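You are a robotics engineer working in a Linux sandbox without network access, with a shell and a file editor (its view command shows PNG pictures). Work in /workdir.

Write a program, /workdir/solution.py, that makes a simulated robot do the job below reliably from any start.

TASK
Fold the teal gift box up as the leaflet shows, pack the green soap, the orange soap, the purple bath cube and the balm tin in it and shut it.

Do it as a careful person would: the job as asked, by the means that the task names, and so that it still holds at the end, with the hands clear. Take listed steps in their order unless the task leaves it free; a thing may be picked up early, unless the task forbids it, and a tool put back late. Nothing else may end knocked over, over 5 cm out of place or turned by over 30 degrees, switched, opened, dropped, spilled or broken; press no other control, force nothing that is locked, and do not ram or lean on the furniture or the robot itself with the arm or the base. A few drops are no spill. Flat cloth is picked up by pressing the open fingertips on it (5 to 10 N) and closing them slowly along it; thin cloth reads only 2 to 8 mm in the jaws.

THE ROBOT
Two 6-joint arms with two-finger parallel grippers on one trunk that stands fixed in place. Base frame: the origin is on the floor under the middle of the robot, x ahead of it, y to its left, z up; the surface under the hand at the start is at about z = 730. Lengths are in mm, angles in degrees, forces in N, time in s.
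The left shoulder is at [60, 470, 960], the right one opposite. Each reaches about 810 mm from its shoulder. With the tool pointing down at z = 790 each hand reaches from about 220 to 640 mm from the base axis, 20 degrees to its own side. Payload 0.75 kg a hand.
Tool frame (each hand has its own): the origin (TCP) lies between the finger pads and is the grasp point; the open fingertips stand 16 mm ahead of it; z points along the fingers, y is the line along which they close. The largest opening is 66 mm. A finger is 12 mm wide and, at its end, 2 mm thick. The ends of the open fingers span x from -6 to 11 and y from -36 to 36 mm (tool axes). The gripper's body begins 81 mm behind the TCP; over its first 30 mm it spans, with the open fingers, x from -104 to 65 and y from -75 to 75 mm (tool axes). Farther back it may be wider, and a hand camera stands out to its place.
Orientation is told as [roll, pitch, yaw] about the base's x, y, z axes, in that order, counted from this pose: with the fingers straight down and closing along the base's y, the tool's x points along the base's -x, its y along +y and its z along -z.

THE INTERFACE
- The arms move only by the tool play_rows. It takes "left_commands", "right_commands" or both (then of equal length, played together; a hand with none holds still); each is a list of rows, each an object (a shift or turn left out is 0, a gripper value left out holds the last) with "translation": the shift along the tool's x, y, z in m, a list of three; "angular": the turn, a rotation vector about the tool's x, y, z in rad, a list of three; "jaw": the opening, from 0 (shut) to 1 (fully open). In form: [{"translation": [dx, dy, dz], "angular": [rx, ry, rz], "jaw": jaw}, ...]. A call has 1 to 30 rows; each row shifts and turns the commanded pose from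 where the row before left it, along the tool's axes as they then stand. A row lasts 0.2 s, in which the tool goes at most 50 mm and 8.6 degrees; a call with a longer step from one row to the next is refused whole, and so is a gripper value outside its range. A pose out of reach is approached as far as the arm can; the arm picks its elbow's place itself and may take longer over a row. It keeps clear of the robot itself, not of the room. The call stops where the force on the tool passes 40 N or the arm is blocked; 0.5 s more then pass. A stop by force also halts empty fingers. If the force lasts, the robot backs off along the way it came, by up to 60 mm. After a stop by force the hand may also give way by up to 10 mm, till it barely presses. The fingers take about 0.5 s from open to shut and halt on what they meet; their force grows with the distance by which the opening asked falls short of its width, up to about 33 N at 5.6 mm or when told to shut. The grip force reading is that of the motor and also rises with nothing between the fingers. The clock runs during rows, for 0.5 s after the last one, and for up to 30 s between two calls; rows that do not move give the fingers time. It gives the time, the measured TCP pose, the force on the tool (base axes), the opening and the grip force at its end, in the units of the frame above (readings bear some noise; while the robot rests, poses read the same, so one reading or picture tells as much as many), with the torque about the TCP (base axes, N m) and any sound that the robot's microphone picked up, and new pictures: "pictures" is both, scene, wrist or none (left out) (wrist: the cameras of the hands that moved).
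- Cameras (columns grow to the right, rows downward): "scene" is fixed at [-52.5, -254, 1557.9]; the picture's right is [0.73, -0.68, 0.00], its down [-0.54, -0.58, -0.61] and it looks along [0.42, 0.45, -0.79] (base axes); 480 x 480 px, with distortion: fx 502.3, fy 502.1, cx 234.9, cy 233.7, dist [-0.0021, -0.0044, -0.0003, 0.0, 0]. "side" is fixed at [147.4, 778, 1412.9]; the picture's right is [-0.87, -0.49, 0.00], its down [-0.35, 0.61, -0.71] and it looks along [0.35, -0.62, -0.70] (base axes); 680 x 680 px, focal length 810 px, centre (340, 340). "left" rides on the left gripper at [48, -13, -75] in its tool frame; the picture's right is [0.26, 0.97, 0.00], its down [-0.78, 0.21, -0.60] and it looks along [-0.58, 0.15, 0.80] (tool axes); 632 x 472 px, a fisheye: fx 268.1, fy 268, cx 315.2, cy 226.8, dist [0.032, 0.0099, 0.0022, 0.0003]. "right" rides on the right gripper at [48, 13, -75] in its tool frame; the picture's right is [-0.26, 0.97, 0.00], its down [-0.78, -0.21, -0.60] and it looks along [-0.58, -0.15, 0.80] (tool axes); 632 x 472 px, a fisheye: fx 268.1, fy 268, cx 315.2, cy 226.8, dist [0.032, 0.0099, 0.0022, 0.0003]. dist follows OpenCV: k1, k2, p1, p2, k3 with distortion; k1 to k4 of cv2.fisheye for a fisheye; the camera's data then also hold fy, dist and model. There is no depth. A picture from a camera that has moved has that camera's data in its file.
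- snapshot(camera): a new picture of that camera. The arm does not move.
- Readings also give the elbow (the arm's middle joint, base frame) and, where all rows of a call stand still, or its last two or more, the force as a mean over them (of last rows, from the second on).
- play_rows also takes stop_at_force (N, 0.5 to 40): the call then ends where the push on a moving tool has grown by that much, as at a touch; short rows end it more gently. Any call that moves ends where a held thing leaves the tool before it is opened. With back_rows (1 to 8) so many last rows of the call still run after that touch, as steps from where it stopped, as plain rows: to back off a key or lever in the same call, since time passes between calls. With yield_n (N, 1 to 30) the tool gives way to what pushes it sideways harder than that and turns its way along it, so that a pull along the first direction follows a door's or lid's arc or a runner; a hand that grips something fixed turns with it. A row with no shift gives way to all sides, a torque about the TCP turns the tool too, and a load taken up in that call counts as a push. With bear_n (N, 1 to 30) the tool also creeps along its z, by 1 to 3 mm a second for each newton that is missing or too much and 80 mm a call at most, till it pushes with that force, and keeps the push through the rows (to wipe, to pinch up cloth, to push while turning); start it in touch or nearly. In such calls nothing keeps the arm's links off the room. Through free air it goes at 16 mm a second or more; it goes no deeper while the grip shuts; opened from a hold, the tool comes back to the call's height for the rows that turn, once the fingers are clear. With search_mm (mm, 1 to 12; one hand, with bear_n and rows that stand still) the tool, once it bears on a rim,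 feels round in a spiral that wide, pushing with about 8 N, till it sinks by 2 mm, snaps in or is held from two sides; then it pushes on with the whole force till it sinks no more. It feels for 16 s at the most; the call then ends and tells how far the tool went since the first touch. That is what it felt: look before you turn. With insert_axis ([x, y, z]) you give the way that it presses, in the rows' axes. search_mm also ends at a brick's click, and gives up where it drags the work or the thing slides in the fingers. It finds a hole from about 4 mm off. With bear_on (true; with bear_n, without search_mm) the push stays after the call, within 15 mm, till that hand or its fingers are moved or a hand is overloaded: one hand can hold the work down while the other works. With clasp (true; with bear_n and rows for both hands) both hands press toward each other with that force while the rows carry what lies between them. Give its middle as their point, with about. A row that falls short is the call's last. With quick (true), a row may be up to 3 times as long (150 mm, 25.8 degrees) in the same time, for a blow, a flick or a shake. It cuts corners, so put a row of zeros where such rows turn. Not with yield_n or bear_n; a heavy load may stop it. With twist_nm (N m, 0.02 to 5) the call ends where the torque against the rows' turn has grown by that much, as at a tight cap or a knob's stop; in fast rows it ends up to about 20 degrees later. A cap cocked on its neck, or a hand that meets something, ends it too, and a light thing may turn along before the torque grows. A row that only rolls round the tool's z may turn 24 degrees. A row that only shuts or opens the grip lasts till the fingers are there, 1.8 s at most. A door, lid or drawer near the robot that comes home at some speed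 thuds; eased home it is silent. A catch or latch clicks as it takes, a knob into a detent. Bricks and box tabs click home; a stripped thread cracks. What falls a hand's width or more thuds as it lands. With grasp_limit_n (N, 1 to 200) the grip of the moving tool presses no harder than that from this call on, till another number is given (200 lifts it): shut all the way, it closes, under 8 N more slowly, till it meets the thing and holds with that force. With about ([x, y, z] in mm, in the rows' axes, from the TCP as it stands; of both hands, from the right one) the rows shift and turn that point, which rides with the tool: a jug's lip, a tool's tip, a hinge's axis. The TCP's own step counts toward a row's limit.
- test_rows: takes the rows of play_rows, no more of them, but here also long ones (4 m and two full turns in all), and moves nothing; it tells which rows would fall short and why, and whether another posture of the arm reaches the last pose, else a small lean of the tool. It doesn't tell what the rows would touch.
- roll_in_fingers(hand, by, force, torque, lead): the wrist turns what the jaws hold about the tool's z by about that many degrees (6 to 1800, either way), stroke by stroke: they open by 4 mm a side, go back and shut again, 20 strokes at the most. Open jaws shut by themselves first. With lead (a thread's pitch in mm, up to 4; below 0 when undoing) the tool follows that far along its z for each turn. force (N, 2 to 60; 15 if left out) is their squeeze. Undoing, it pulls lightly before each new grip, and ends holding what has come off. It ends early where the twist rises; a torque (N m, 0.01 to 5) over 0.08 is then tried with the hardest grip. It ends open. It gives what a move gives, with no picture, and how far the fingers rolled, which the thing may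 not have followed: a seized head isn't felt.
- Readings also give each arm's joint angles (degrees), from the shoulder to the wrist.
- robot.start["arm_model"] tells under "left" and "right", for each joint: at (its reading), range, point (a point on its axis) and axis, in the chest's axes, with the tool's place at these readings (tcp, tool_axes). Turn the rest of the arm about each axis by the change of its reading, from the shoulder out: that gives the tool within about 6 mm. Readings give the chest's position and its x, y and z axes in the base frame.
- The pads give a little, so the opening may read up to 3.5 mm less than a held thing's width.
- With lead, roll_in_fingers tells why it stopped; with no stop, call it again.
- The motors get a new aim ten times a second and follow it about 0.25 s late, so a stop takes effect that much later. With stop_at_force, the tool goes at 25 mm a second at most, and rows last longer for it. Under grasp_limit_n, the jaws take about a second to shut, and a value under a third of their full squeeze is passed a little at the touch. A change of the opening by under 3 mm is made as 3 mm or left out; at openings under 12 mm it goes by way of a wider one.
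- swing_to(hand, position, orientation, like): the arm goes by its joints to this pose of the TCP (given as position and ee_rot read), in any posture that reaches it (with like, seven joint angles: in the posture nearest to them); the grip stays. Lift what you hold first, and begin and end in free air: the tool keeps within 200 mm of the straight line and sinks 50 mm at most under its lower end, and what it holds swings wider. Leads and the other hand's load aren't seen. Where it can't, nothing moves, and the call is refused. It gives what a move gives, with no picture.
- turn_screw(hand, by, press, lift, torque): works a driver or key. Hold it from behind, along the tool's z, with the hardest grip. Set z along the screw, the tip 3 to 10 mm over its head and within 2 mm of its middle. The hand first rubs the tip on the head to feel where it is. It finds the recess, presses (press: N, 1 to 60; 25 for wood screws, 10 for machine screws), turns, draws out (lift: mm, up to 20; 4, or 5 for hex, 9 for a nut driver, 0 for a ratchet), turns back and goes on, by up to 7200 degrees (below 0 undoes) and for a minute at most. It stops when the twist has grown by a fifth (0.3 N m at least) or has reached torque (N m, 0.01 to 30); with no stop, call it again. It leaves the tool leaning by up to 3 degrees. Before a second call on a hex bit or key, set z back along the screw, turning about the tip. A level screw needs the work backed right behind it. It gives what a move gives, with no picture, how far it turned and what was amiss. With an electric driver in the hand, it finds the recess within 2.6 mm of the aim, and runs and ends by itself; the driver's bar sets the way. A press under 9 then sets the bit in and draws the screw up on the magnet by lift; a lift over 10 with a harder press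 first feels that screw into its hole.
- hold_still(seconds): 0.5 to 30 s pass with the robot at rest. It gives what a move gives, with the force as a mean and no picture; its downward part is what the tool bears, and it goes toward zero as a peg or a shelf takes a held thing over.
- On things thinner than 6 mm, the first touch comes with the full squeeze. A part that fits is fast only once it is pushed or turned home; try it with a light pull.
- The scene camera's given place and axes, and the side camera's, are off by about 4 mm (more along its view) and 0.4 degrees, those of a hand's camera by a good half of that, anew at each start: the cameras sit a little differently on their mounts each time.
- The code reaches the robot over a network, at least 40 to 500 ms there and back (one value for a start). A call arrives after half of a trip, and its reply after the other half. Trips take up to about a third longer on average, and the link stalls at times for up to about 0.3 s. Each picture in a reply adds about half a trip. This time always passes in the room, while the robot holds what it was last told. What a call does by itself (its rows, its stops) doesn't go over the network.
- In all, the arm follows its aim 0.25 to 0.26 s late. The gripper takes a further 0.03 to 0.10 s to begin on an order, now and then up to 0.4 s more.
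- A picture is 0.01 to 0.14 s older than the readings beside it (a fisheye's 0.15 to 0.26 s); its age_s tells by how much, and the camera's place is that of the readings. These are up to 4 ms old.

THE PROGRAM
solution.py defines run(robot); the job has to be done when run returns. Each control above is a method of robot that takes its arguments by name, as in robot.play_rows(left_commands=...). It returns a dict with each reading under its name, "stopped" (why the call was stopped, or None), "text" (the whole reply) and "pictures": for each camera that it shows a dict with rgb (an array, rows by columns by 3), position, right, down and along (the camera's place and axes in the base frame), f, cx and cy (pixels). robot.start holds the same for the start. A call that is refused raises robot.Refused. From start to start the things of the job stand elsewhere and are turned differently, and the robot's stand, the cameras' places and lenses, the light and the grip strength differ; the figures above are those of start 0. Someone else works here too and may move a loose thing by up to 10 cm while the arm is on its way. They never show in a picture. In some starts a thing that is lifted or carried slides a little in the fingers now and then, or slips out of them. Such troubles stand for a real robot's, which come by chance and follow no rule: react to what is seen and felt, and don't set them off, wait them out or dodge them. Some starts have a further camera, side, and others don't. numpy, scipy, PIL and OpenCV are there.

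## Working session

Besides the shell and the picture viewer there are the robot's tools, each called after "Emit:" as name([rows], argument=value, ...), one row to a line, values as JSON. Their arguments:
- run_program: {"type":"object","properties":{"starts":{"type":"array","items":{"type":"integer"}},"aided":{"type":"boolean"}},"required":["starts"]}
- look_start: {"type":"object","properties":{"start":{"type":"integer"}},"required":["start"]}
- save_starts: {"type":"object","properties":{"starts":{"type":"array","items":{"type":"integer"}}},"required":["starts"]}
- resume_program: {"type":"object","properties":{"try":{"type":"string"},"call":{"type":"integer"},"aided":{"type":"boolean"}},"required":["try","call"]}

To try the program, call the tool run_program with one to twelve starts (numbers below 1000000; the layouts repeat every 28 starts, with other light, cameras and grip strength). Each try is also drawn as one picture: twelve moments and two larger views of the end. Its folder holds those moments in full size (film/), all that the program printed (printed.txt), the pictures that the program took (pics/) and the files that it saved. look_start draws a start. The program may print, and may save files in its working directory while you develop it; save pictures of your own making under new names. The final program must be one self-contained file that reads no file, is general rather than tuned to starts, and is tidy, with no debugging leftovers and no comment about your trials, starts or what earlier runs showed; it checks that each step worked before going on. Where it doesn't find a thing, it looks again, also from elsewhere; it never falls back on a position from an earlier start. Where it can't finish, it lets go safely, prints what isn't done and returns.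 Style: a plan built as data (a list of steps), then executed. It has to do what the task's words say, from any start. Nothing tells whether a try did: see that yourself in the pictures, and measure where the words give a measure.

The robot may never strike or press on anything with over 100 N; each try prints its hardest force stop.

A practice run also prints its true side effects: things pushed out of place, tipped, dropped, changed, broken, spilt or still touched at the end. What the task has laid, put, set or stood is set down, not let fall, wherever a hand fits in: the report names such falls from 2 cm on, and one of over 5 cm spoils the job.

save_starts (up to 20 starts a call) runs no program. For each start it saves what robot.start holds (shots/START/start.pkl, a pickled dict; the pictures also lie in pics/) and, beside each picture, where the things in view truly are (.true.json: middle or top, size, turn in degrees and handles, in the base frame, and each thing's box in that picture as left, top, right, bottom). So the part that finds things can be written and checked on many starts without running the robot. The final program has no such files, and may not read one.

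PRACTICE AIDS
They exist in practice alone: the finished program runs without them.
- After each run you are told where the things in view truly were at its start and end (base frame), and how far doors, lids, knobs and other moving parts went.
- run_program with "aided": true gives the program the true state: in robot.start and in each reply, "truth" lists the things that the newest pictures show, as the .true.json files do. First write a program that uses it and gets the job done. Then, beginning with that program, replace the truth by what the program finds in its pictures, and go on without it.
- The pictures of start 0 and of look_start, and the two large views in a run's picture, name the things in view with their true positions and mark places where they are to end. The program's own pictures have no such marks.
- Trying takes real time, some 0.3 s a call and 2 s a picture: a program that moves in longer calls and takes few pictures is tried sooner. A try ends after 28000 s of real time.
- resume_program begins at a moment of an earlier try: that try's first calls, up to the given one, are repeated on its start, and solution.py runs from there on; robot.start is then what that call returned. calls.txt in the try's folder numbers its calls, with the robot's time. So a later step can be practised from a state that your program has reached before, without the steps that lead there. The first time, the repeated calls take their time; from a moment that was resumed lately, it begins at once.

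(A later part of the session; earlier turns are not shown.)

```bash
cd /workdir; cat src/e_motion.py
```

```text
OPEN = 66.0
FLOOR = -0.6
FRICTION = vec(0.15, 0.52, 0.33, 0.13, 0.23, 0.16)  # Degrees by which each unloaded joint trails its command.
STIFFNESS = vec(2.4, 4.6, 4.0, 0.7, 1.1, 0.3)  # N m per degree

# Points of the gripper's rail and of its camera parts; below PLATFORM_TOP they keep beyond PLATFORM_EDGE.
BULK = np.array([(x, y, -h) for spans in (((-36, 28), (-77, 77), (92, 128)), ((-124, -36), (-25, 25), (110, 160)),
                                          ((20, 63), (-29, 29), (82, 112)))
                 for x, y, h in product(*(np.linspace(a, b, (b - a) // 12 + 2) for a, b in spans))])
PLATFORM_EDGE, PLATFORM_TOP = 186.0, 842.0


def hand_points(width):
    """Points of the gripper and along its fingers' edges, without their tips."""
    return np.vstack([BULK, [(x, sign * (width / 2 + y), -h) for h in range(14, 68, 3) for sign in (1, -1)
                             for x in (-4.8 - 0.35 * h, 4.8 + 0.21 * h) for y in (0, 2.7 + 0.4 * h)]])


class Failed(Exception):
    """A step could not be done."""


class Arm:
    """One arm's readings and the command that it was last given."""

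    def __init__(self, name, start):
        self.name = name
        self.chain = Chain(start["arm_model"][name], vec(*start["chest position"]))
        self.read(start)
        self.forget(0.75)
        self.mount = self.given_mount = inverse(self.reading) @ Picture(start["pictures"][name]).pose
        self.mount_matches = 30

    def read(self, reply):
        def value(key):
            return np.array(reply[f"{self.name}_{key}"], float)

        tool = shift(*value("position"))
        tool[:3, :3] = Rotation.from_euler("xyz", value("ee_rot"), degrees=True).as_matrix()
        self.reading = tool @ DOWN @ TIP
        self.q = self.chain.solve(self.reading, value("joint angles")[JOINTS])[0]
        self.width, self.grip, self.force = float(value("width")), float(value("grip_force")), value("contact_force")

    def sag(self, q):
        """Degrees by which each joint has to be led against the weight that it bears."""
        tip, points, axes = self.chain.forward(q)
        wrist, hand = (np.cross(axes, point - points)[:, 2] / 1000 for point in (points[4], tip[:3, 3]))
        return wrist * (0, 2.68, 1.2, 0, 0, 0) + hand * (0, 0, 0, 1.84, 0.53, 0)

    def relax(self):
        self.aim, self.way = self.q.copy(), np.zeros(6)
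        self.push, self.finger, self.jaw = np.zeros(3), 0.0, None

    def forget(self, sagged=0.25):
        """After a stop the robot goes on from about where the arm is."""
        self.relax()
        self.command, self.lessons = self.chain.forward(self.q + sagged * self.sag(self.q))[0], 0

    def row(self, q, jaw, push, finger):
        """The row that brings the joints to q, leading each by its friction and by its share of the push."""
        self.way = np.clip(self.way + (q - self.aim) / 0.08, -1, 1)
        self.aim, self.finger = q, finger
        self.push = self.push + (push - self.push) * min(1.0, 9.0 / (norm(push - self.push) + 1e-9))
        tip, points, axes = self.chain.forward(q)
        torque = np.cross(axes, apply(tip, Y * finger) - points) @ self.push / 1000
        way, sag = self.way.copy(), self.sag(q)
        way[1] = max(way[1], min(FLOOR, -1 - self.push[2] / 5))
        lead = sag + way * (FRICTION - (0, 0.46 * sag[1], 0, 0, 0, 0)) + torque / STIFFNESS
        wanted = self.chain.forward(q + lead)[0] @ inverse(TIP)
        last = self.command @ inverse(TIP)
        move, spin = difference(last, wanted)
        share = min(1.0, 49.0 / (norm(move) + 1e-9), 8.5 / (norm(spin) + 1e-9))
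        self.command = displaced(last, share * move, share * spin) @ TIP
        row = {"translation": list(share * move @ last[:3, :3] / 1000),
               "angular": list(np.radians(share * spin @ last[:3, :3]))}
        if jaw is not None and jaw != self.jaw:
            row["jaw"], self.jaw = float(np.clip(jaw / OPEN, 0, 1)), jaw
        return row

    def learn(self):
        """Refines what the robot's command is taken to be, from where the arm has come to rest in free air."""
        move, spin = difference(self.chain.forward(self.aim)[0], self.reading)
        self.lessons += 1
        gain = 0.8 / self.lessons
        self.command = displaced(self.command, max(gain, 0.35) * move.clip(-8 * gain - 2, 8 * gain + 2),
                                 max(0.7 * gain, 0.15) * spin.clip(-1, 1))


class Rig:
    """The robot with what is known about the room."""

    def __init__(self, robot):
        self.robot = robot
        self.arms = {hand: Arm(hand, robot.start) for hand in HANDS}
        self.world = World({hand: arm.chain for hand, arm in self.arms.items()})
        self.fixed_cameras = [name for name in robot.start["pictures"] if name not in HANDS]
        self.clearance, self.clicks, self.troubled = None, 0, False
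        self.packed, self.handed_over = set(), None
        for hand in HANDS:
            self.check_mount(hand, Picture(robot.start["pictures"][hand]))

    def check_mount(self, hand, picture):
        arm = self.arms[hand]
        if arm.width > OPEN - 1 and arm.mount_matches < 44:
            mount, matches = fit_mount(picture, arm.given_mount, arm.width)
            if matches > arm.mount_matches:
                arm.mount, arm.mount_matches = mount, matches

    def tip(self, hand):
        return self.world.tip(hand, self.arms[hand].q)

    def goal(self, hand):
        return self.world.tip(hand, self.arms[hand].aim)

    def call(self, control, **arguments):
        reply = getattr(self.robot, control)(**arguments)
        self.clicks += str(reply.get("heard")).count("click")
        if control != "snapshot":
            for hand, arm in self.arms.items():
                before = arm.q
                arm.read(reply)
                self.world.arm_moved(hand, norm(arm.q - before))
        return reply

    def play(self, hand, postures, jaw=None, hold=0, push=(0, 0, 0), finger=0.0, **options):
        """Runs through joint postures; tells whether the run came to its end.

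        The push is a force that the tips are to exert, at the place finger along their closing line.
        A run that is stopped while it pushes on purpose, or because card left the jaws, is taken up again.
        """
        arm, push = self.arms[hand], vec(*push)
        jaws = list(jaw) if np.ndim(jaw) else [jaw] * len(postures)
        rows = list(zip(postures, jaws))
        rows += rows[-1:] * hold
        stops = 0
        while rows:
            commands = [arm.row(q, opening, push, finger) for q, opening in rows[:30]]
            reply = self.call("play_rows", **{hand + "_commands": commands}, **options)
            if any("out of reach" in key for key in reply):
                arm.forget()
                return False
            if not reply["stopped"]:
                rows = rows[30:]
                continue
            stops += 1
            emptied = "left the tool" in reply["stopped"]
            self.recover(hand)
            if stops > 3 or not (emptied or push.any()) or "stop_at_force" in options:
                return False
            row = re.search(r"row (\d+)", reply["stopped"])
            rows = rows[max(0, min(int(row[1]), len(rows)) - 2) if row else 0:]
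            push = push if emptied else 0.6 * push
        return True

    def recover(self, hand):
        """A stop ends all commands, so a hand that was holding the work down takes that up again."""
        for name, arm in self.arms.items():
            aim, push, finger = arm.aim, arm.push, arm.finger
            arm.forget()
            if name != hand and push.any():
                self.call("play_rows", **{name + "_commands": [arm.row(aim, None, push, finger) for _ in range(3)]})

    def release(self, hand, opening):
        """Opens the jaws where they stand, and makes sure of it."""
        for _ in range(3):
            self.stay(hand, jaw=opening, hold=1, grasp_limit_n=200)
            if self.arms[hand].width > opening - 4:
                return
            self.arms[hand].jaw = None
        raise Failed(f"the {hand} jaws don't open")

    def reach(self, hand, poses, q=None):
        """Joint postures along poses, as far as the arm can take them."""
        found = []
        for pose in poses:
            q, miss = self.world.joints(hand, pose, q)
            bulk = apply(pose, BULK)
            cramped = ((bulk[:, 0] < PLATFORM_EDGE) & (bulk[:, 2] < PLATFORM_TOP)).any()
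            if miss > 0.5 or cramped or self.arms[hand].chain.margin(q) < 1.2:
                break
            found.append(q)
        return found

    def postures(self, hand, poses, q=None):
        found = self.reach(hand, poses, q)
        if len(found) < len(poses):
            raise Failed(f"a pose is out of the {hand} arm's reach")
        return found

    def effort(self, hand, poses, spare=0.0):
        """How awkward it is to go to the first of these poses and through the rest; infinite if it can't be done."""
        arm, found = self.arms[hand], self.reach(hand, poses)
        if len(found) < len(poses) or min(map(arm.chain.margin, found)) < spare:
            return np.inf
        tight = max(0.0, 9 - min(map(arm.chain.margin, found)))
        return np.abs(np.diff(found, axis=0)).sum() + 0.1 * np.abs(found[0] - arm.aim).sum() + 15 * tight

    def easiest(self, hand, options, poses):
        """Of options, each with its own cost, the one whose poses suit the arm best."""
        efforts = {option: cost + self.effort(hand, poses(option)) for option, cost in options.items()}
        if not np.isfinite(min(efforts.values())):
            raise Failed(f"the work is out of the {hand} arm's reach")
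        return min(efforts, key=efforts.get)

    def follow(self, hand, poses, **options):
        """Runs through poses; fails if the arm is stopped on its way."""
        if not self.play(hand, self.postures(hand, poses, self.arms[hand].aim), **options):
            raise Failed(f"the {hand} arm was stopped")

    def move(self, hand, pose, step=30.0, swing=6.0, **options):
        self.follow(hand, line(self.goal(hand), pose, step, swing), **options)

    def stay(self, hand, hold=2, **options):
        self.play(hand, [self.arms[hand].aim], hold=hold, **options)

    def wait(self, seconds):
        self.call("hold_still", seconds=seconds)

    def sweep(self, hand, start, end):
        """Joint postures straight from one to another, spaced to fit the rows' limits."""
        chain = self.arms[hand].chain
        count = int(np.abs(end - start).max() / 8) + 1
        while True:
            postures = [start + (end - start) * k / count for k in range(count + 1)]
            poses = [chain.forward(q)[0] for q in postures]
            if all(norm(move) < 42 and norm(spin) < 8 for move, spin in map(difference, poses, poses[1:])):
                return postures[1:]
            count += 1 + count // 10

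    def lifted(self, hand, q, level):
        """The posture q, with the fingertips raised to a level if they are below it."""
        pose = self.world.tip(hand, q)
        return (self.reach(hand, [shift(z=level - pose[2, 3]) @ pose], q) or [q])[0] if pose[2, 3] < level else q

    def travel(self, hand, pose, height=100.0, jaw=None):
        """Goes up to a height over the table, across to a place above the pose and down to it."""
        arm, here = self.arms[hand], self.goal(hand)
        rise, fall = (line(end, shift(z=max(0, TABLE + height - end[2, 3])) @ end) for end in (here, pose))
        rise = self.reach(hand, rise, arm.aim) or [arm.aim]
        last = self.postures(hand, [pose])
        fall = last + self.reach(hand, fall, last[0])
        level = min(self.world.tip(hand, q)[2, 3] for q in (rise[-1], fall[-1]))
        postures = rise + [self.lifted(hand, q, level) for q in self.sweep(hand, rise[-1], fall[-1])] + fall[::-1]
        if not self.play(hand, postures, jaw=[None] * len(rise) + [jaw] * (len(postures) - len(rise)), hold=1):
            raise Failed(f"the {hand} arm was stopped on its way")
        arm.learn()

    def withdraw(self, hand, back=0.0, height=120.0):
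        """Eases off, draws the fingers back along themselves and lifts them, as far as the arm can."""
        here = self.goal(hand)
        out = shift(z=3) @ here @ shift(z=-back)
        poses = line(here, shift(z=3) @ here, 1.5) + line(shift(z=3) @ here, out, 15)
        poses += line(out, shift(z=max(0, TABLE + height - out[2, 3])) @ out)
        self.play(hand, self.reach(hand, poses, self.arms[hand].aim))

    def picture(self, hand):
        """A picture from the hand once it has come to rest; the picture's place renews the readings."""
        arm = self.arms[hand]
        time.sleep(0.3)
        picture = Picture(self.call("snapshot", camera=hand)["pictures"][hand])
        arm.reading = picture.pose @ inverse(arm.given_mount)
        arm.q = arm.chain.solve(arm.reading, arm.q)[0]
        self.check_mount(hand, picture)
        picture.hide_fingers(arm.mount, arm.width)
        return picture

    def fixed_views(self):
        pictures = [Picture(self.call("snapshot", camera=name)["pictures"][name]) for name in self.fixed_cameras]
        return [(picture, picture.pose) for picture in pictures]

    def view(self, hand):
        """A picture from the hand, with the camera's true pose."""
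        picture = self.picture(hand)
        return picture, self.tip(hand) @ self.arms[hand].mount

    def look(self, hand):
        """Measures the box from where the hand is; gives the view, or None if the box isn't found in it."""
        arm, picture = self.arms[hand], self.picture(hand)
        share = self.world.observe(hand, arm.q, arm.mount, picture)
        return (picture, self.tip(hand) @ arm.mount) if share >= FOUND else None

    def settle(self, hand, target, within=2.5, look=False):
        """Brings the tips through free air to target(), which is worked out anew after a look."""
        arm = self.arms[hand]
        for attempt in range(3):
            self.move(hand, target(), step=10, hold=2)
            if look and attempt == 0:
                self.look(hand)
            if norm((self.tip(hand) - self.goal(hand))[:3, 3]) > 9:
                arm.lessons = 0
                raise Failed(f"the {hand} hand is held off its place")
            arm.learn()
            if norm((self.tip(hand) - target())[:3, 3]) < within:
                return
```

```bash
cd /workdir; cat src/c_picture.py src/d_world.py src/f_survey.py
```

```text
class Picture:
    """One picture with its lens; the camera's frame has x to the right, y down and z along the view."""

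    def __init__(self, data):
        self.pose = frame([data["right"], data["down"], data["along"]], data["position"])
        self.focus = vec(data["f"], data.get("fy", data["f"]))
        self.centre = vec(data["cx"], data["cy"])
        self.fisheye = data.get("model") == "fisheye"
        dist = np.zeros(5) if data.get("dist") is None else data["dist"]
        self.radial = dist[:4] if self.fisheye else [dist[0], dist[1], dist[4], 0.0]
        self.rgb = np.asarray(data["rgb"], np.float32)
        self.bright = self.rgb.max(2)
        self.cyan = self.rgb[..., 1:].min(2) - self.rgb[..., 0]
        smooth = cv2.GaussianBlur(self.rgb, (0, 0), 0.7)
        blue_green = smooth[..., 1:].min(2)
        teal = (blue_green - smooth[..., 0]) / (blue_green + 20)
        lit = (smooth.max(2) > 0.3 * np.percentile(self.bright, 90)) | (teal > 0.27)
        # 1 on the teal card, -1 on anything else, 0 where the robot or darkness hides the view.
        self.card = np.clip((teal - 0.1) / 0.08, -1, 1) * lit

    def hide_fingers(self, mount, width):
        for sign in (1, -1):
            corners = [(x, sign * (width / 2 + y), -h) for h in (-0.5, 25, 50, 70)
                       for x in (-5.5 - 0.36 * h, 5.5 + 0.22 * h) for y in (-0.7, 3.4 + 0.42 * h)]
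            outline = cv2.convexHull(self.pixels(apply(inverse(mount), corners)).astype(np.int32))
            cv2.fillConvexPoly(self.card, outline, 0.0)

    def stretch(self, radius):
        square = np.minimum(radius * radius, 3.0)
        a, b, c, d = self.radial
        return 1 + square * (a + square * (b + square * (c + square * d)))

    def pixels(self, points):
        off = norm(points[..., :2]) + 1e-9
        radius = np.arctan2(off, points[..., 2]) if self.fisheye else off / np.maximum(points[..., 2], 1.0)
        return points[..., :2] * (radius * self.stretch(radius) / off)[..., None] * self.focus + self.centre

    def rays(self, pixels):
        flat = (pixels - self.centre) / self.focus
        seen = norm(flat) + 1e-9
        radius = seen
        for _ in range(5):
            radius = seen / self.stretch(radius)
        angle = radius if self.fisheye else np.arctan(radius)
        return np.concatenate([flat * (np.sin(angle) / seen)[..., None], np.cos(angle)[..., None]], -1)

    def shows(self, points, border=4):
        pixels = self.pixels(points)
        size = vec(*self.bright.shape[::-1])
        return (pixels > border).all(-1) & (pixels < size - border).all(-1) & (points[..., 2] > 0.15 * norm(points))


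def sample(image, pixels):
    grid = pixels.reshape(-1, pixels.shape[-2], 2).astype(np.float32)
    found = cv2.remap(image, grid[..., 0], grid[..., 1], cv2.INTER_LINEAR, borderValue=0)
    return found.reshape(pixels.shape[:-1] + image.shape[2:])


def across(picture, points, along, outward):
    """Where edge points are seen, and the edges' outward normals in the picture."""
    pixels = picture.pixels(points)
    tangent = picture.pixels(points + 0.3 * along) - pixels
    normal = tangent[:, ::-1] * (1, -1) / (norm(tangent)[:, None] + 1e-9)
    side = ((picture.pixels(points + 0.3 * outward) - pixels) * normal).sum(1)
    return pixels, normal * np.where(side < 0, -1, 1)[:, None]


def step_place(profiles, index, half):
    """Offset, in samples, of the step in each profile from the given index."""
    part = profiles[np.arange(len(profiles))[:, None], index[:, None] + np.arange(-half, half + 1)]
    rise = part[:, :1] - part[:, -1:]
    share = (part - part[:, -1:]) / np.where(np.abs(rise) < 1, 1, rise)
    return np.clip(share, 0, 1).sum(1) - 0.5 - half


def fit_mount(picture, mount, width):
    """Corrects a hand camera's place from the outline of the dark fingers; gives it with the number of matches."""
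    points, along, middles = [], [], []
    for sign in (1, -1):
        for a, b, count in (((4.8, 0, 0), (-4.8, 0, 0), 4), ((-4.8, 0, 0), (-28.1, 6.3, -66), 10),
                            ((4.8, 2.66, 0), (10.25, 13.1, -26), 8)):
            a, b = ((vec(*end) + Y * width / 2) * (1, sign, 1) for end in (a, b))
            for share in np.linspace(0.2, 0.8, count) if count == 4 else np.linspace(0.06, 0.95, count):
                points.append(a + share * (b - a))
                along.append((b - a) / norm(b - a))
                middles.append((-0.5, sign * (width / 2 + 3), -16))
    axes, given = mount[:3, :3], mount[:3, 3]
    points, along, middles, place = np.array(points), np.array(along), np.array(middles), given
    for span in (16, 12, 6, 3):
        pixels, normal = across(picture, (points - place) @ axes, along @ axes, (points - middles) @ axes)
        offsets = np.arange(-span - 2, span + 2.01, 0.5)
        bright = sample(picture.bright, pixels[:, None] + offsets[:, None] * normal[:, None])
        i = np.arange(4, len(offsets) - 4)
        score = np.where((bright[:, i - 4] < 70) & (bright[:, i + 4] > 90), bright[:, i + 1] - bright[:, i - 1], 0)
        score = score * np.exp(-0.5 * (offsets[i] / span) ** 2)
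        best, found = score.argmax(1) + 4, score.max(1) > 10
        target = pixels + normal * (offsets[best] + 0.5 * step_place(bright, best, 4))[:, None]
        for _ in range(4):
            miss, *moved = (((picture.pixels((points - place - 0.01 * way) @ axes) - target) * normal).sum(1)
                            for way in (0 * X, X, Y, Z))
            slope = (np.array(moved) - miss).T / 0.01
            weight = found / ((span / 6) ** 2 + miss ** 2)
            place = place - np.linalg.solve(slope.T @ (slope * weight[:, None]) + np.eye(3) / 6,
                                            slope.T @ (weight * miss) + (place - given) / 6)
    return frame(axes.T, place), int((found & (np.abs(miss) < 0.6)).sum())
BOX, ANGLES = slice(0, 3), slice(3, 17)
ARM = {"left": slice(17, 34), "right": slice(34, 51)}
FOUND = 0.55  # Share of the box's edges that a picture has to confirm.
ARM_SPREAD = vec(0.8, 0.8, 1, 3, 3, 3, 2, 2, 2, 0.2, 0.2, 0.8, 0.8, 0.8, 0.25, 0.25, 0.25)


def screws(axes, points):
    """Velocity fields of turns by one degree."""
    return np.radians(np.hstack([axes, np.cross(points, axes)]))


SLIDES = np.hstack([np.zeros((3, 3)), np.eye(3)])


def lying(x, y, yaw):
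    return shift(x, y, TABLE + CARD / 2) @ turn(Z, yaw)


class World:
    """A Kalman filter over the box's place, its creases and the errors of the arms' readings.

    An arm's error consists of six joint offsets, a shift and a tilt of its foot, and a passing rest.
    """

    def __init__(self, chains):
        self.chains = chains
        self.looks = dict.fromkeys(HANDS, 0)
        self.x = np.zeros(51)
        self.cov = np.diag(np.r_[15, 15, 3, np.full(14, 0.2), ARM_SPREAD, ARM_SPREAD] ** 2)

    def box(self):
        return lying(*self.x[BOX])

    def put(self, pose, mm, degrees):
        """Takes it that the box has been moved to about this pose."""
        self.x[BOX] = *pose[:2, 3], np.degrees(np.arctan2(pose[1, 0], pose[0, 0]))
        self.loosen(mm, degrees)

    def panels(self):
        return placed_panels(self.box(), self.x[ANGLES])

    def angle(self, panel):
        return self.x[2 + INDEX[panel]]

    def spread(self, panel):
        return np.sqrt(np.diag(self.cov))[2 + INDEX[panel]]

    def crease(self, panel):
        return self.panels()[PARENT[INDEX[panel]]] @ CREASE[INDEX[panel]]

    def gap(self, points):
        """How near points come to the card."""
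        poses = self.panels()
        local = (points - poses[:, None, :3, 3]) @ poses[:, :3, :3]
        outside = (local[..., :2] @ BOUNDS[:, :, :2].transpose(0, 2, 1) + BOUNDS[:, None, :, 2]).max(2)
        return np.hypot(outside.clip(0), local[..., 2]).min()

    def expect(self, panel, angle, spread):
        i = 2 + INDEX[panel]
        self.cov[i, :] = self.cov[:, i] = 0
        self.x[i], self.cov[i, i] = angle, spread ** 2

    def doubt(self, degrees, *panels):
        for panel in panels:
            self.cov[2 + INDEX[panel], 2 + INDEX[panel]] += degrees ** 2

    def loosen(self, mm, degrees):
        self.cov[BOX, BOX] += np.diag([mm, mm, degrees]) ** 2

    def arm_moved(self, hand, degrees):
        keep = np.exp(-degrees / 40)
        rest = slice(ARM[hand].start + 11, ARM[hand].stop)
        self.x[rest] *= keep
        self.cov[rest, :] *= keep
        self.cov[:, rest] *= keep
        self.cov[rest, rest] += np.diag(ARM_SPREAD[11:] ** 2) * (1 - keep ** 2)

    def foot(self, hand):
        error = self.x[ARM[hand]]
        return shift(*error[6:9]) @ turn((*error[9:11], 0), about=self.chains[hand].shoulder)

    def tip(self, hand, q):
        """Where the fingertips truly are at these joint readings."""
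        error = self.x[ARM[hand]]
        return displaced(self.foot(hand) @ self.chains[hand].forward(q + error[:6])[0], error[11:14], error[14:])

    def joints(self, hand, pose, q=None):
        error = self.x[ARM[hand]]
        plain = inverse(self.foot(hand)) @ displaced(pose, -error[11:14], -error[14:])
        q, miss = self.chains[hand].solve(plain, None if q is None else q + error[:6])
        return q - error[:6], miss

    def slopes(self, hand, q, points, owners, gradient):
        """How each edge point's offset in the picture changes with the state."""
        poses = self.panels()
        creases = np.array([poses[PARENT[i]] @ CREASE[i] for i in range(1, len(NAMES))])
        tip, joints, axes = self.chains[hand].forward(q)
        wrench = np.hstack([np.cross(points, gradient), gradient])
        slopes = np.zeros((len(points), len(self.x)))
        slopes[:, BOX] = wrench @ np.vstack([SLIDES[:2], screws(Z, poses[0, :3, 3])]).T
        slopes[:, ANGLES] = wrench @ screws(creases[:, :3, 0], creases[:, :3, 3]).T * CARRIED[owners]
        slopes[:, ARM[hand]] = -wrench @ np.vstack([screws(axes, joints), SLIDES, screws(np.eye(3)[:2], joints[1]),
                                                    SLIDES, screws(np.eye(3), tip[:3, 3])]).T
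        return slopes

    def edges(self, camera):
        """Outline points on the faces turned to the camera, with their directions and outward normals."""
        poses = self.panels()
        points, axes = edge_points(poses), poses[EDGE_OWNERS, :3, :3]
        outward, face = np.einsum("nij,nj->ni", axes, EDGE_NORMALS), axes[:, :, 2]
        points += face * (CARD / 2 * np.sign(((camera[:3, 3] - points) * face).sum(1)))[:, None]
        return points, np.cross(face, outward), outward

    def outline(self, picture, camera):
        """The edge points in view: their numbers, pixels and normals, and whether no card lies behind them."""
        points, along, outward = self.edges(camera)
        poses, axes, eye = self.panels(), camera[:3, :3], camera[:3, 3]
        local = (points - eye) @ axes
        k = np.flatnonzero(picture.shows(local))
        pixels, normal = across(picture, local[k], along[k] @ axes, outward[k] @ axes)
        inside, on, near, far = (cast(poses, eye, picture.rays(pixels + off * normal) @ axes.T) for off in (-3, 0, 3, 6))
        distance, behind = norm(local[k]), np.minimum(near, far).min(0)
        faced = inside.argmin(0) == EDGE_OWNERS[k]
        keep = (on.min(0) > distance - 4) & np.isfinite(inside.min(0)) & (np.isinf(behind) | faced & (behind > distance + 8))
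        return k[keep], pixels[keep], normal[keep], np.isinf(behind[keep])

    def match(self, picture, camera, span):
        """Edge points that the picture shows within span pixels, their places there, and how many it should show."""
        k, pixels, normal, free = self.outline(picture, camera)
        if not len(k):
            return k, pixels, normal, 0
        offsets = np.arange(-span - 3, span + 3.01, 0.5)
        track = pixels[:, None] + offsets[:, None] * normal[:, None]
        card, cyan = sample(picture.card, track), sample(picture.cyan, track)
        i = np.arange(6, len(offsets) - 6)
        fall = (cyan[:, i - 2] - cyan[:, i + 2]) / (np.maximum(cyan[:, i - 2], cyan[:, i + 2]).clip(0) + 15)
        inside, outside = card[:, i - 6] + card[:, i - 4], card[:, i + 6] + card[:, i + 4]
        strength = np.where(free[:, None], fall * (outside < -0.8), np.abs(fall) * (np.abs(outside) > 0.3) * (span < 9))
        score = np.where((inside > 0.8) & (strength > 0.16), np.abs(cyan[:, i - 1] - cyan[:, i + 1]), 0)
        score = score * np.exp(-0.5 * (offsets[i] / (span + 1)) ** 2)
        best, found = score.argmax(1) + 6, score.max(1) > 1
        target = pixels + normal * (offsets[best] + 0.5 * step_place(cyan, best, 3))[:, None]
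        hidden = (card[:, np.abs(offsets) <= 3] == 0).any(1)
        return k[found], target[found], normal[found], int((found | ~hidden).sum())

    def search_place(self, picture, camera, spread):
        """Moves the box to where the outline of its well-known panels fits the picture best."""
        k, _, normal, free = self.outline(picture, camera)
        known = ~(CARRIED & (np.sqrt(np.diag(self.cov))[ANGLES] > 5)).any(1)[EDGE_OWNERS[k]] & free
        if known.sum() < 20:
            return
        stride = 1 + known.sum() // 150
        points, normal = self.edges(camera)[0][k[known]][::stride], normal[known][::stride]
        grid = np.stack(np.meshgrid(*[np.linspace(-2.8, 2.8, count) for count in (19, 19, 11)]), -1).reshape(-1, 3)
        moves = grid * spread
        reach = 3 + 0.35 * spread[0] * picture.focus[0] / np.median(norm(points - camera[:3, 3]))
        arms = (points[:, :2] - self.x[:2]) @ (1, 1j)
        flat = arms * np.exp(1j * np.radians(moves[:, 2:])) + ((moves[:, :2] + self.x[:2]) @ (1, 1j))[:, None]
        pixels = picture.pixels(apply(inverse(camera), np.stack(np.broadcast_arrays(flat.real, flat.imag, points[:, 2]), -1)))
        blurred = cv2.GaussianBlur(picture.card, (0, 0), reach / 2)
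        score = (sample(blurred, pixels - reach * normal) - sample(blurred, pixels + reach * normal)).mean(1)
        self.x[BOX] += moves[(score - 0.012 * norm(grid) ** 2).argmax()]

    def search_angle(self, picture, camera, panel):
        """Turns a panel to the angle at which its edges and its area fit the picture best."""
        i, mean, spread = 2 + INDEX[panel], self.angle(panel), self.spread(panel)
        angles = np.arange(max(-12, mean - 3 * spread), min(135, mean + 3 * spread), 3.0)
        pixels = np.stack(np.meshgrid(*[np.arange(4, size, 7) for size in picture.card.shape[::-1]]), -1).reshape(-1, 2)
        card, rays = picture.card[pixels[:, 1], pixels[:, 0]], picture.rays(pixels) @ camera[:3, :3].T
        moved = CARRIED[:, INDEX[panel] - 1]
        bare = (card != 0) & np.isinf(cast(self.panels(), camera[:3, 3], rays, ~moved)).all(0)
        scores = []
        for angle in angles:
            self.x[i] = angle
            k, _, _, due = self.match(picture, camera, 3)
            covered = np.isfinite(cast(self.panels(), camera[:3, 3], rays[bare], moved)).any(0)
            scores.append(2 * len(k) - due + 0.25 * card[bare][covered].sum() - 2 * ((angle - mean) / spread) ** 2)
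        self.x[i] = angles[np.argmax(scores)]

    def refine(self, hand, q, mount, picture, prior, spans):
        """Fits the whole state to the picture's edges; gives its covariance and the numbers of fitting and due points."""
        knowledge = np.linalg.inv(self.cov)
        for span in spans:
            k, target, normal, due = self.match(picture, self.tip(hand, q) @ mount, span)
            if len(k) < 12:
                return self.cov, 0, due
            for _ in range(2):
                camera = self.tip(hand, q) @ mount
                points = self.edges(camera)[0][k]
                miss, *moved = (((picture.pixels(apply(inverse(camera), points + 0.05 * way)) - target) * normal).sum(1)
                                for way in (0 * X, X, Y, Z))
                slopes = self.slopes(hand, q, points, EDGE_OWNERS[k], (np.array(moved) - miss).T / 0.05)
                weight = 0.2 / (max(0.7, span / 4) ** 2 + miss ** 2)
                total = knowledge + slopes.T @ (slopes * weight[:, None])
                self.x = self.x - np.linalg.solve(total, slopes.T @ (weight * miss) + knowledge @ (self.x - prior))
        return np.linalg.inv(total), int((np.abs(miss) < 1.5).sum()), due

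    def observe(self, hand, q, mount, picture):
        """Takes in a hand camera's picture, if the box is found in it; gives the share of its edges that fit."""
        prior, camera = self.x.copy(), self.tip(hand, q) @ mount
        rough = self.looks[hand] < 3
        spread = np.sqrt(np.diag(self.cov)[BOX] + rough * vec(12, 12, 3) ** 2)
        if spread[:2].max() > 2.5:
            self.search_place(picture, camera, np.maximum(spread, (spread[:2].max(), spread[:2].max(), 1)))
        unsure = [panel for panel in NAMES[1:] if self.spread(panel) > 5]
        for panel in unsure + unsure[:-1]:
            self.search_angle(picture, camera, panel)
        spans = (30, 20, 12, 6, 3, 3) if rough or spread[0] > 14 else (12, 7, 4, 3, 3)
        cov, fitting, due = self.refine(hand, q, mount, picture, prior, spans)
        share = fitting / max(due, 30)
        if share < FOUND:
            self.x = prior
        else:
            self.cov = cov
            self.looks[hand] += 1
        return share
CELL = 4.0
GRID = np.stack(np.meshgrid(np.arange(100, 760, CELL), np.arange(-560, 760, CELL), indexing="ij"), -1)
ITEM_HEIGHT, BOARD = 18.0, 8.0
# Length and width of each thing to be packed.
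ITEMS = {"green soap": (50, 33), "orange soap": (50, 33), "purple bath cube": (36, 36), "balm tin": (37, 37)}


def from_above(view, image, z, grid=GRID):
    """An image of a view (a picture and its camera's pose), laid out on a level grid; 0 outside the picture."""
    picture, camera = view
    local = apply(inverse(camera), np.dstack([grid, np.full(grid.shape[:2], z)]))
    return sample(image, picture.pixels(local)) * picture.shows(local)


def find_blank(views):
    """Place and turn of the flat blank, and how much of its outline was seen."""
    card = np.clip(sum(from_above(view, view[0].card, TABLE) for view in views), -1, 1).astype(np.float32)
    best = (0.0, None)
    for yaw in range(-180, 180, 3):
        inside = np.zeros((151, 151), np.uint8)
        for *_, outline in PANELS.values():
            corners = np.array(outline) @ turn(Z, yaw)[:2, :2].T / CELL + 75
            cv2.fillConvexPoly(inside, corners[:, ::-1].round().astype(np.int32), 1)
        near = cv2.dilate(inside, np.ones((15, 15), np.uint8))
        score = cv2.filter2D(card, -1, (2.0 * inside - near) / near.sum(), borderType=cv2.BORDER_CONSTANT)
        if score.max() > best[0]:
            best = (score.max(), vec(*GRID.reshape(-1, 2)[score.argmax()], yaw))
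    return best


def likeness(picture, item):
    """How much each pixel has of an item's colour."""
    smooth = cv2.GaussianBlur(picture.rgb, (0, 0), 0.8)
    red, green, blue = np.moveaxis(smooth / (smooth.sum(2, keepdims=True) + 30), 2, 0)
    colour = {
        "green soap": (green - np.maximum(red, blue) + 0.01) / 0.09,
        "orange soap": np.minimum(red - green - 0.06, 2 * (green - blue)) / 0.12 * (smooth[..., 0] > 70),
        "purple bath cube": np.minimum(blue - green - 0.01, 5 * (red - green + 0.02)) / 0.09,
        "balm tin": (red - green - 3 * np.maximum(green - blue, 0) - 0.05) / 0.15,
    }[item]
    return np.clip(colour, 0, 1).astype(np.float32)


def find_item(views, item):
    """The likeliest place of an item within the arms' reach, and how clearly it stands out there."""
    total = 0
    for view in views:
        colour = from_above(view, likeness(view[0], item), TABLE + BOARD + ITEM_HEIGHT / 2)
        contrast = cv2.GaussianBlur(colour, (0, 0), 3.0) - cv2.GaussianBlur(colour, (0, 0), 8.0)
        total = total + contrast - 0.5 * cv2.GaussianBlur(colour, (0, 0), 14.0)
    total = total * (GRID[..., 0] > 200) * (norm(GRID) < 700)
    return total.max(), GRID.reshape(-1, 2)[total.argmax()]


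def map_clearance(views, box, items):
    """For each cell, the distance to the nearest thing that stands on the table."""
    distance = norm(GRID - box[:2, 3])
    bare, odd = np.zeros(GRID.shape[:2], bool), np.zeros(GRID.shape[:2], bool)
    for view in views:
        rgb = cv2.GaussianBlur(view[0].rgb, (0, 0), 1.0)
        warmth = from_above(view, (rgb[..., 0] - rgb[..., 2]) / (rgb[..., 0] + rgb[..., 2] + 10), TABLE)
        card = from_above(view, view[0].card, TABLE)
        ring = (card < -0.9) & (distance < 280)
        if ring.sum() > 200:
            wood = np.median(warmth[ring])
            usual = (warmth > 0.4 * wood) & (warmth < wood + 0.22)
            bare |= (card < -0.9) & usual | (card > 0.9) & (distance < 300)
            odd |= (card < -0.9) & ~usual
    blocked = (odd & ~bare & (GRID[..., 0] > 330)).astype(np.uint8)
    blocked = cv2.morphologyEx(blocked, cv2.MORPH_OPEN, np.ones((5, 5), np.uint8))
    for place in items:
        blocked[norm(GRID - place) < 62] = 1
    blocked[GRID[..., 0] < 110] = 1
    return CELL * (cv2.distanceTransform(1 - blocked, cv2.DIST_L2, 5) - cv2.distanceTransform(blocked, cv2.DIST_L2, 5))
```

```bash
cd /workdir; cat src/g_handling.py src/z_plan.py
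```

```text
PARKED = {LEFT: tool(330, 430, 930), RIGHT: tool(310, -290, 930)}
SIDES = ("right side", "left side")
LEANS = {(flip, pitch): 14 * abs(pitch) for flip in (0, 180) for pitch in (0, 13, -13, 20, -20)}

# Where the box's middle has to lie for each kind of work: the best place, the ranges of x and y,
# and points in the box's frame where a hand needs room on the table.
STATIONS = {
    "sides": ((422, 235), (400, 448), (170, 340), [(165, 0), (-165, 0)]),
    "ears": ((352, 210), (335, 402), (185, 280), [(-55, -185), (74, -185)]),
    "front": ((342, 198), (325, 358), (175, 218), [(-50, -165), (0, -165)]),
    "wings": ((425, 175), (400, 465), (110, 260), [(160, 186), (0, 292)]),
    "packing": ((340, 115), (324, 362), (100, 190), [(-70, -70)]),
}


def over(y, z, flip, pitch=0.0, roll=0.0, opening=0.0):
    """In a crease's frame: jaws that close across the crease, the inner finger's tip at y and z."""
    return shift(0, y, z) @ turn(X, roll) @ shift(y=opening / 2) @ turn(Y, pitch) @ turn(Z, flip) @ DOWN


def park(rig, hand, height=130.0):
    if norm(rig.goal(hand)[:3, 3] - PARKED[hand][:3, 3]) > 30:
        rig.travel(hand, PARKED[hand], height, jaw=OPEN)


def hover(rig, hand, point, height, yaw=0.0, lean=0.0):
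    """Takes the hand's camera to a height over a point, or as near to it as the arm can."""
    shoulder = rig.arms[hand].chain.shoulder[:2]
    for nearer in np.arange(0, 0.6, 0.04):
        place = point + nearer * (shoulder + (330, 0) - point)
        pose = shift(*place, TABLE + height) @ turn(Z, yaw) @ tool(48, 0, 0, 0, 0, lean)
        if rig.reach(hand, [pose]):
            return rig.travel(hand, pose, height, jaw=OPEN)
    raise Failed(f"the {hand} camera can't be taken there")


def inspect(rig, y=0.0, height=165.0):
    """Measures the box from above; where it isn't found, looks again from higher up and searches more widely."""
    world = rig.world
    for higher, yaw, mm, degrees in ((0, 0, 0, 0), (40, 25, 14, 5), (80, -25, 35, 10), (80, 60, 35, 15)):
        world.loosen(mm, degrees)
        world.doubt(mm / 2, *(panel for panel in NAMES[1:] if world.spread(panel) > 2))
        hover(rig, LEFT, apply(world.box(), (0, y, 0))[:2], height + higher, yaw)
        view = rig.look(LEFT)
        if view:
            return view
    raise Failed("the box isn't found")


def approach(rig, hand, pose, jaw, height=100.0):
    """Takes the hand to pose() and looks from there; a box that isn't as expected is searched for first."""
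    rig.world.loosen(1.5, 0.5)
    rig.travel(hand, pose(), height, jaw)
    if not rig.look(hand) and hand == LEFT and not rig.arms[RIGHT].push.any():
        rig.world.loosen(6, 2)
        inspect(rig, height=max(165.0, height))
        rig.travel(hand, pose(), height, jaw)
        rig.look(hand)


def hold(rig, hand, place, press, above=42.0, height=100.0):
    """Holds the box down with the shut fingertips at a place in its frame."""
    world = rig.world
    approach(rig, hand, lambda: world.box() @ shift(z=above) @ place, OPEN, height)
    rig.stay(hand, jaw=0, hold=0, grasp_limit_n=200)
    rig.settle(hand, lambda: world.box() @ shift(z=8) @ place)
    rig.move(hand, world.box() @ place, step=4, push=-press * Z, hold=2)


def grip_card(rig, hand, force=200):
    rig.stay(hand, jaw=0, hold=0 if force > 30 else 3, grasp_limit_n=force)
    if rig.arms[hand].width > 5:
        raise Failed("the jaws didn't shut on the card")


def pinch(rig, panel, flip, pitch=0.0):
    """Straddles a raised panel, scoops it upright and grips it; gives the grip's pose in the crease's frame."""
    world, length = rig.world, LENGTH[panel]

    def straddle():
        """The panel's free edge, the fingertips' height, and the inner fingertip's place and the opening."""
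        _, out, top = polar(length, max(world.angle(panel), 12))
        low = max(3.0, top - 21 + 1.5 * (54 - length) / 2)
        foot = out * low / top
        opening = np.clip(abs(out - foot) + 14, 24, OPEN)
        return top, low, (out + foot - opening) / 2, opening

    def above():
        top, _, inner, opening = straddle()
        return world.crease(panel) @ over(inner, top + 25, flip, pitch, 0, opening)

    def around():
        _, low, inner, opening = straddle()
        return world.crease(panel) @ over(inner, low, flip, pitch, 0, opening)

    approach(rig, LEFT, above, straddle()[3])
    rig.move(LEFT, above(), jaw=straddle()[3], grasp_limit_n=200)
    rig.settle(LEFT, around, look=world.angle(panel) < 60)
    crease, angle, depth = world.crease(panel), max(world.angle(panel), 12), straddle()[0] - straddle()[1]
    poses, jaws = [], []
    for a in [angle] * 2 + list(steps(angle, 85, 6)) if angle < 80 else []:
        _, out, top = polar(length, a)
        gap = depth * cos(a) / sin(a)
        poses.append(crease @ over(out - gap, top - depth, flip, pitch, 0, gap))
        jaws.append(max(0.0, gap - 3))
    grip = over(0, length - depth, flip, pitch)
    rig.follow(LEFT, poses + [crease @ grip] * 2, jaw=jaws + [0, 0])
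    grip_card(rig, LEFT)
    return grip


def on_table(points, places):
    """Points of the box's frame as complex numbers, with the box at each of the places."""
    return (points[:, :2] @ (1, 1j)) * np.exp(1j * np.radians(places[..., 2:])) + (places[..., :2] @ (1, 1j))[..., None]


def crowding(rig, points, places):
    """By how many mm points of the box's frame come too near to other things, with the box at each of the places."""
    flat = on_table(points, places)
    cells = (np.stack([flat.real, flat.imag], -1) - GRID[0, 0]) / CELL
    room = sample(rig.clearance, cells[..., ::-1].clip(0, vec(*rig.clearance.shape[::-1]) - 1))
    room = np.where(points[:, 2] > 10, np.minimum(room, flat.real - 170), room)
    return np.maximum(0, 14 - room.min(-1))


def footprint(rig):
    return edge_points(placed_panels(np.eye(4), rig.world.x[ANGLES]))[::6]


def better_place(rig, station):
    """Where the box should be moved for a kind of work, or None if it lies well enough."""
    best, xs, ys, needed = STATIONS[station]
    points = np.vstack([footprint(rig), [(x, y, 0) for x, y in needed]])
    places = np.array([(x, y, 0) for x in np.linspace(xs[0] + 12, xs[1] - 10, 4) for y in np.arange(ys[0] + 10, ys[1] - 5, 5)])
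    crowded = crowding(rig, points, places)
    choice = (6 * crowded + norm(places[:, :2] - best)).argmin()
    now = rig.world.x[BOX]
    inside = xs[0] < now[0] < xs[1] and ys[0] < now[1] < ys[1] and abs(wrap(now[2])) < 6
    near = norm(now[:2] - places[choice, :2]) < 14 or not (station == "packing" or rig.troubled)
    return None if inside and near and crowding(rig, points, now[None])[0] < crowded[choice] + 9 else places[choice]


def strain(rig, points):
    """By how many mm points on the table, as complex numbers, lie beyond where the left hand works with ease."""
    distance = abs(points - rig.arms[LEFT].chain.shoulder[:2] @ (1, 1j))
    return np.maximum.reduce([distance - 565, 270 - distance, 262 - points.real]).clip(0)


def free_way(rig, goal, handle):
    """Poses that take the box to a place past the other things, with its point handle well within the arm's reach."""
    start, middle = rig.world.x[BOX], 48j
    share, ways, detours = np.linspace(0, 1, 41), [], []
    first, last = (place[0] + 1j * place[1] + middle * np.exp(1j * np.radians(place[2])) for place in (start, goal))
    spin = wrap(goal[2] - start[2])
    for spin in [spin] + [spin - 360 * np.sign(spin)] * int(abs(spin) > 140):
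        for timing in ((0, 1), (0.3, 1), (0, 0.7), (0.3, 0.7)):
            yaw = start[2] + np.interp(share, timing, (0, spin))
            for bow in (x + 1j * y for x in range(-120, 121, 20) for y in range(-120, 121, 30)):
                centre = first + (last - first) * share + bow * np.minimum(1, 1.3 * sin(180 * share))
                centre = centre - middle * np.exp(1j * np.radians(yaw))
                ways.append(np.stack([centre.real, centre.imag, yaw], 1))
                detours.append(abs(bow) + 10 * (timing != (0, 1)))
    ways = np.array(ways)
    crowded = crowding(rig, footprint(rig), ways[:, ::2])
    strained = strain(rig, on_table(handle[None], ways)).max((1, 2))
    way = ways[(crowded.max(1) + 2 * crowded.mean(1) + strained + 0.03 * np.array(detours)).argmin()]
    progress = np.r_[0, np.cumsum(norm(np.diff(way, axis=0) * (1, 1, 3)) + 1e-6)]
    return [lying(*(np.interp(done, progress, part) for part in way.T)) for done in steps(0, progress[-1], 12)]


def carry(rig, goal):
    """Takes the box by a raised side and slides it toward a place."""
    world = rig.world
    side = SIDES[0] if world.angle(SIDES[0]) > 60 else max(SIDES, key=world.angle)
    crease, before = CREASE[INDEX[side]], world.angle(side)
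    way = [world.box()] + free_way(rig, goal, crease[:3, 3])

    def merit(lean):
        poses = [way[0] @ crease @ over(40 * cos(before), 3, *lean)] + [pose @ crease @ over(0, 33, *lean) for pose in way]
        found = rig.reach(LEFT, poses)
        return len(found) - 0.01 * LEANS[lean] + 0.03 * min([*map(rig.arms[LEFT].chain.margin, found), 20])

    grip = crease @ pinch(rig, side, *max(LEANS, key=merit))
    way = [shift(z=1.5) @ pose @ grip for pose in free_way(rig, goal, crease[:3, 3])]
    rig.play(LEFT, rig.reach(LEFT, way, rig.arms[LEFT].aim), hold=1)
    world.put(rig.tip(LEFT) @ inverse(grip), 7, 3)
    world.expect(side, max(before, 48), 8 if before < 70 else 2)
    rig.release(LEFT, OPEN if before < 70 else 26)
    rig.withdraw(LEFT)


def make_room(rig, station, y=0.0):
    """Brings the box to where a kind of work can be done, unless it is there."""
    for _ in range(4):
        goal, rig.troubled = better_place(rig, station), False
        if goal is None:
            return
        carry(rig, goal)
        inspect(rig, y)
    raise Failed("the box doesn't stay where it is put")


def slide(rig, move):
    """Drags the flat blank along with the fingertips pressed on it."""
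    world, place = rig.world, tool(0, 45, CARD / 2, -rig.world.x[2])
    hold(rig, LEFT, place, 9)
    rig.move(LEFT, shift(*move) @ rig.goal(LEFT), step=12, push=-9 * Z, hold=1)
    world.put(rig.tip(LEFT) @ inverse(place), 9, 3)
    rig.withdraw(LEFT)


def survey(rig):
    """Finds the blank, learns the left arm's errors from it and maps what else stands on the table."""
    world = rig.world
    for hand in HANDS:
        park(rig, hand, 200)
    views = rig.fixed_views()
    seen, place = find_blank(views)
    if seen < 0.6:
        hover(rig, LEFT, vec(400, 220), 270)
        seen, place = find_blank(views + [rig.view(LEFT)])
    if seen < 0.5:
        raise Failed("the blank isn't found")
    world.put(lying(*place), 0, 0)
    items = [find_item(views, item)[1] for item in ITEMS]
    for offset, height, yaw, lean in (((0, 40), 170, 0, 0), ((-20, 0), 120, 80, 15), ((20, 90), 120, -80, -15)):
        hover(rig, LEFT, apply(world.box(), (*offset, 0))[:2], height, yaw, lean)
        views.append(rig.look(LEFT) or inspect(rig))
    rig.clearance = map_clearance(views, world.box(), items)


def acquaint_right(rig):
    """Learns the right arm's errors from a few looks at the box."""
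    park(rig, LEFT)
    for place in (tool(0, -260, 170, 90, -10, -20), tool(-60, -250, 120, 45, -10, -25), tool(-40, -220, 100, 0, -15, -25)):
        rig.travel(RIGHT, rig.world.box() @ place, 150, jaw=OPEN)
        rig.look(RIGHT)
def at_least(angle, *panels):
    return lambda rig: all(rig.world.angle(panel) >= angle for panel in panels)


def build_plan():
    """The steps in their order: what each is, its stroke with arguments, its check, and how many strokes it may take."""
    ears, last_ear = ("right back ear", "right front ear", "left back ear"), ("left front ear",)
    return [
        ("find the blank", survey, (), lambda rig: rig.clearance is not None, 2),
        ("lift a side", lift_a_side, (), lambda rig: max(map(rig.world.angle, SIDES)) >= LIFTED, 8),
        *((f"stand up the {side}", stand_up, (side, 86, "sides"), at_least(81, side), 9) for side in SIDES),
        ("turn in three ears", turn_ears, (ears, -55), at_least(76, *ears), 4),
        ("turn in the last ear", turn_ears, (last_ear, 74), at_least(76, *last_ear), 4),
        ("roll the front wall over and lock it", fold_front, (), lambda rig: rig.clicks and rig.world.angle("wall top") > 80, 14),
        *((f"stand up the {wing}", stand_up, (wing, 91, "wings"), at_least(86.5, wing), 10)
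          for wing in ("right lid wing", "left lid wing")),
        ("stand up the lid flap", stand_up, ("lid flap", 55, "wings"), at_least(43, "lid flap"), 8),
        ("raise the back wall", raise_back, (), at_least(25, "back wall"), 3),
        *((f"pack the {item}", pack, (item,), lambda rig, item=item: item in rig.packed, 7) for item in SLOTS),
        ("shut the lid", shut_lid, (), at_least(82, "lid", "back wall"), 4),
    ]


def let_go(rig):
    """Opens any jaws that are down at the work and lifts them clear."""
    for hand, arm in rig.arms.items():
        if rig.tip(hand)[2, 3] < TABLE + 160:
            arm.relax()
            rig.stay(hand, jaw=min(OPEN, arm.width + 18), hold=2, grasp_limit_n=200)
            rig.withdraw(hand, 25, 160)


def carry_out(rig, name, stroke, arguments, done, tries):
    """Repeats a step's stroke until its check holds; tells whether it does."""
    for _ in range(tries):
        if done(rig):
            return True
        try:
            stroke(rig, *arguments)
        except (Failed, rig.robot.Refused) as trouble:
            print(f"{name}: {trouble}")
            rig.troubled = True
            let_go(rig)
            if rig.clearance is not None:
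                rig.world.loosen(8, 3)
                park(rig, RIGHT)
                inspect(rig, 30, 200)
    return done(rig)


def execute(rig, plan):
    for number, step in enumerate(plan):
        try:
            finished = carry_out(rig, *step)
        except (Failed, rig.robot.Refused) as trouble:
            print(f"{step[0]}: {trouble}")
            finished = False
        if not finished:
            let_go(rig)
            print("Not done:", "; ".join(name for name, *_ in plan[number:]))
            return
    print("The box is folded, packed and shut.")


def run(robot):
    execute(Rig(robot), build_plan())
```

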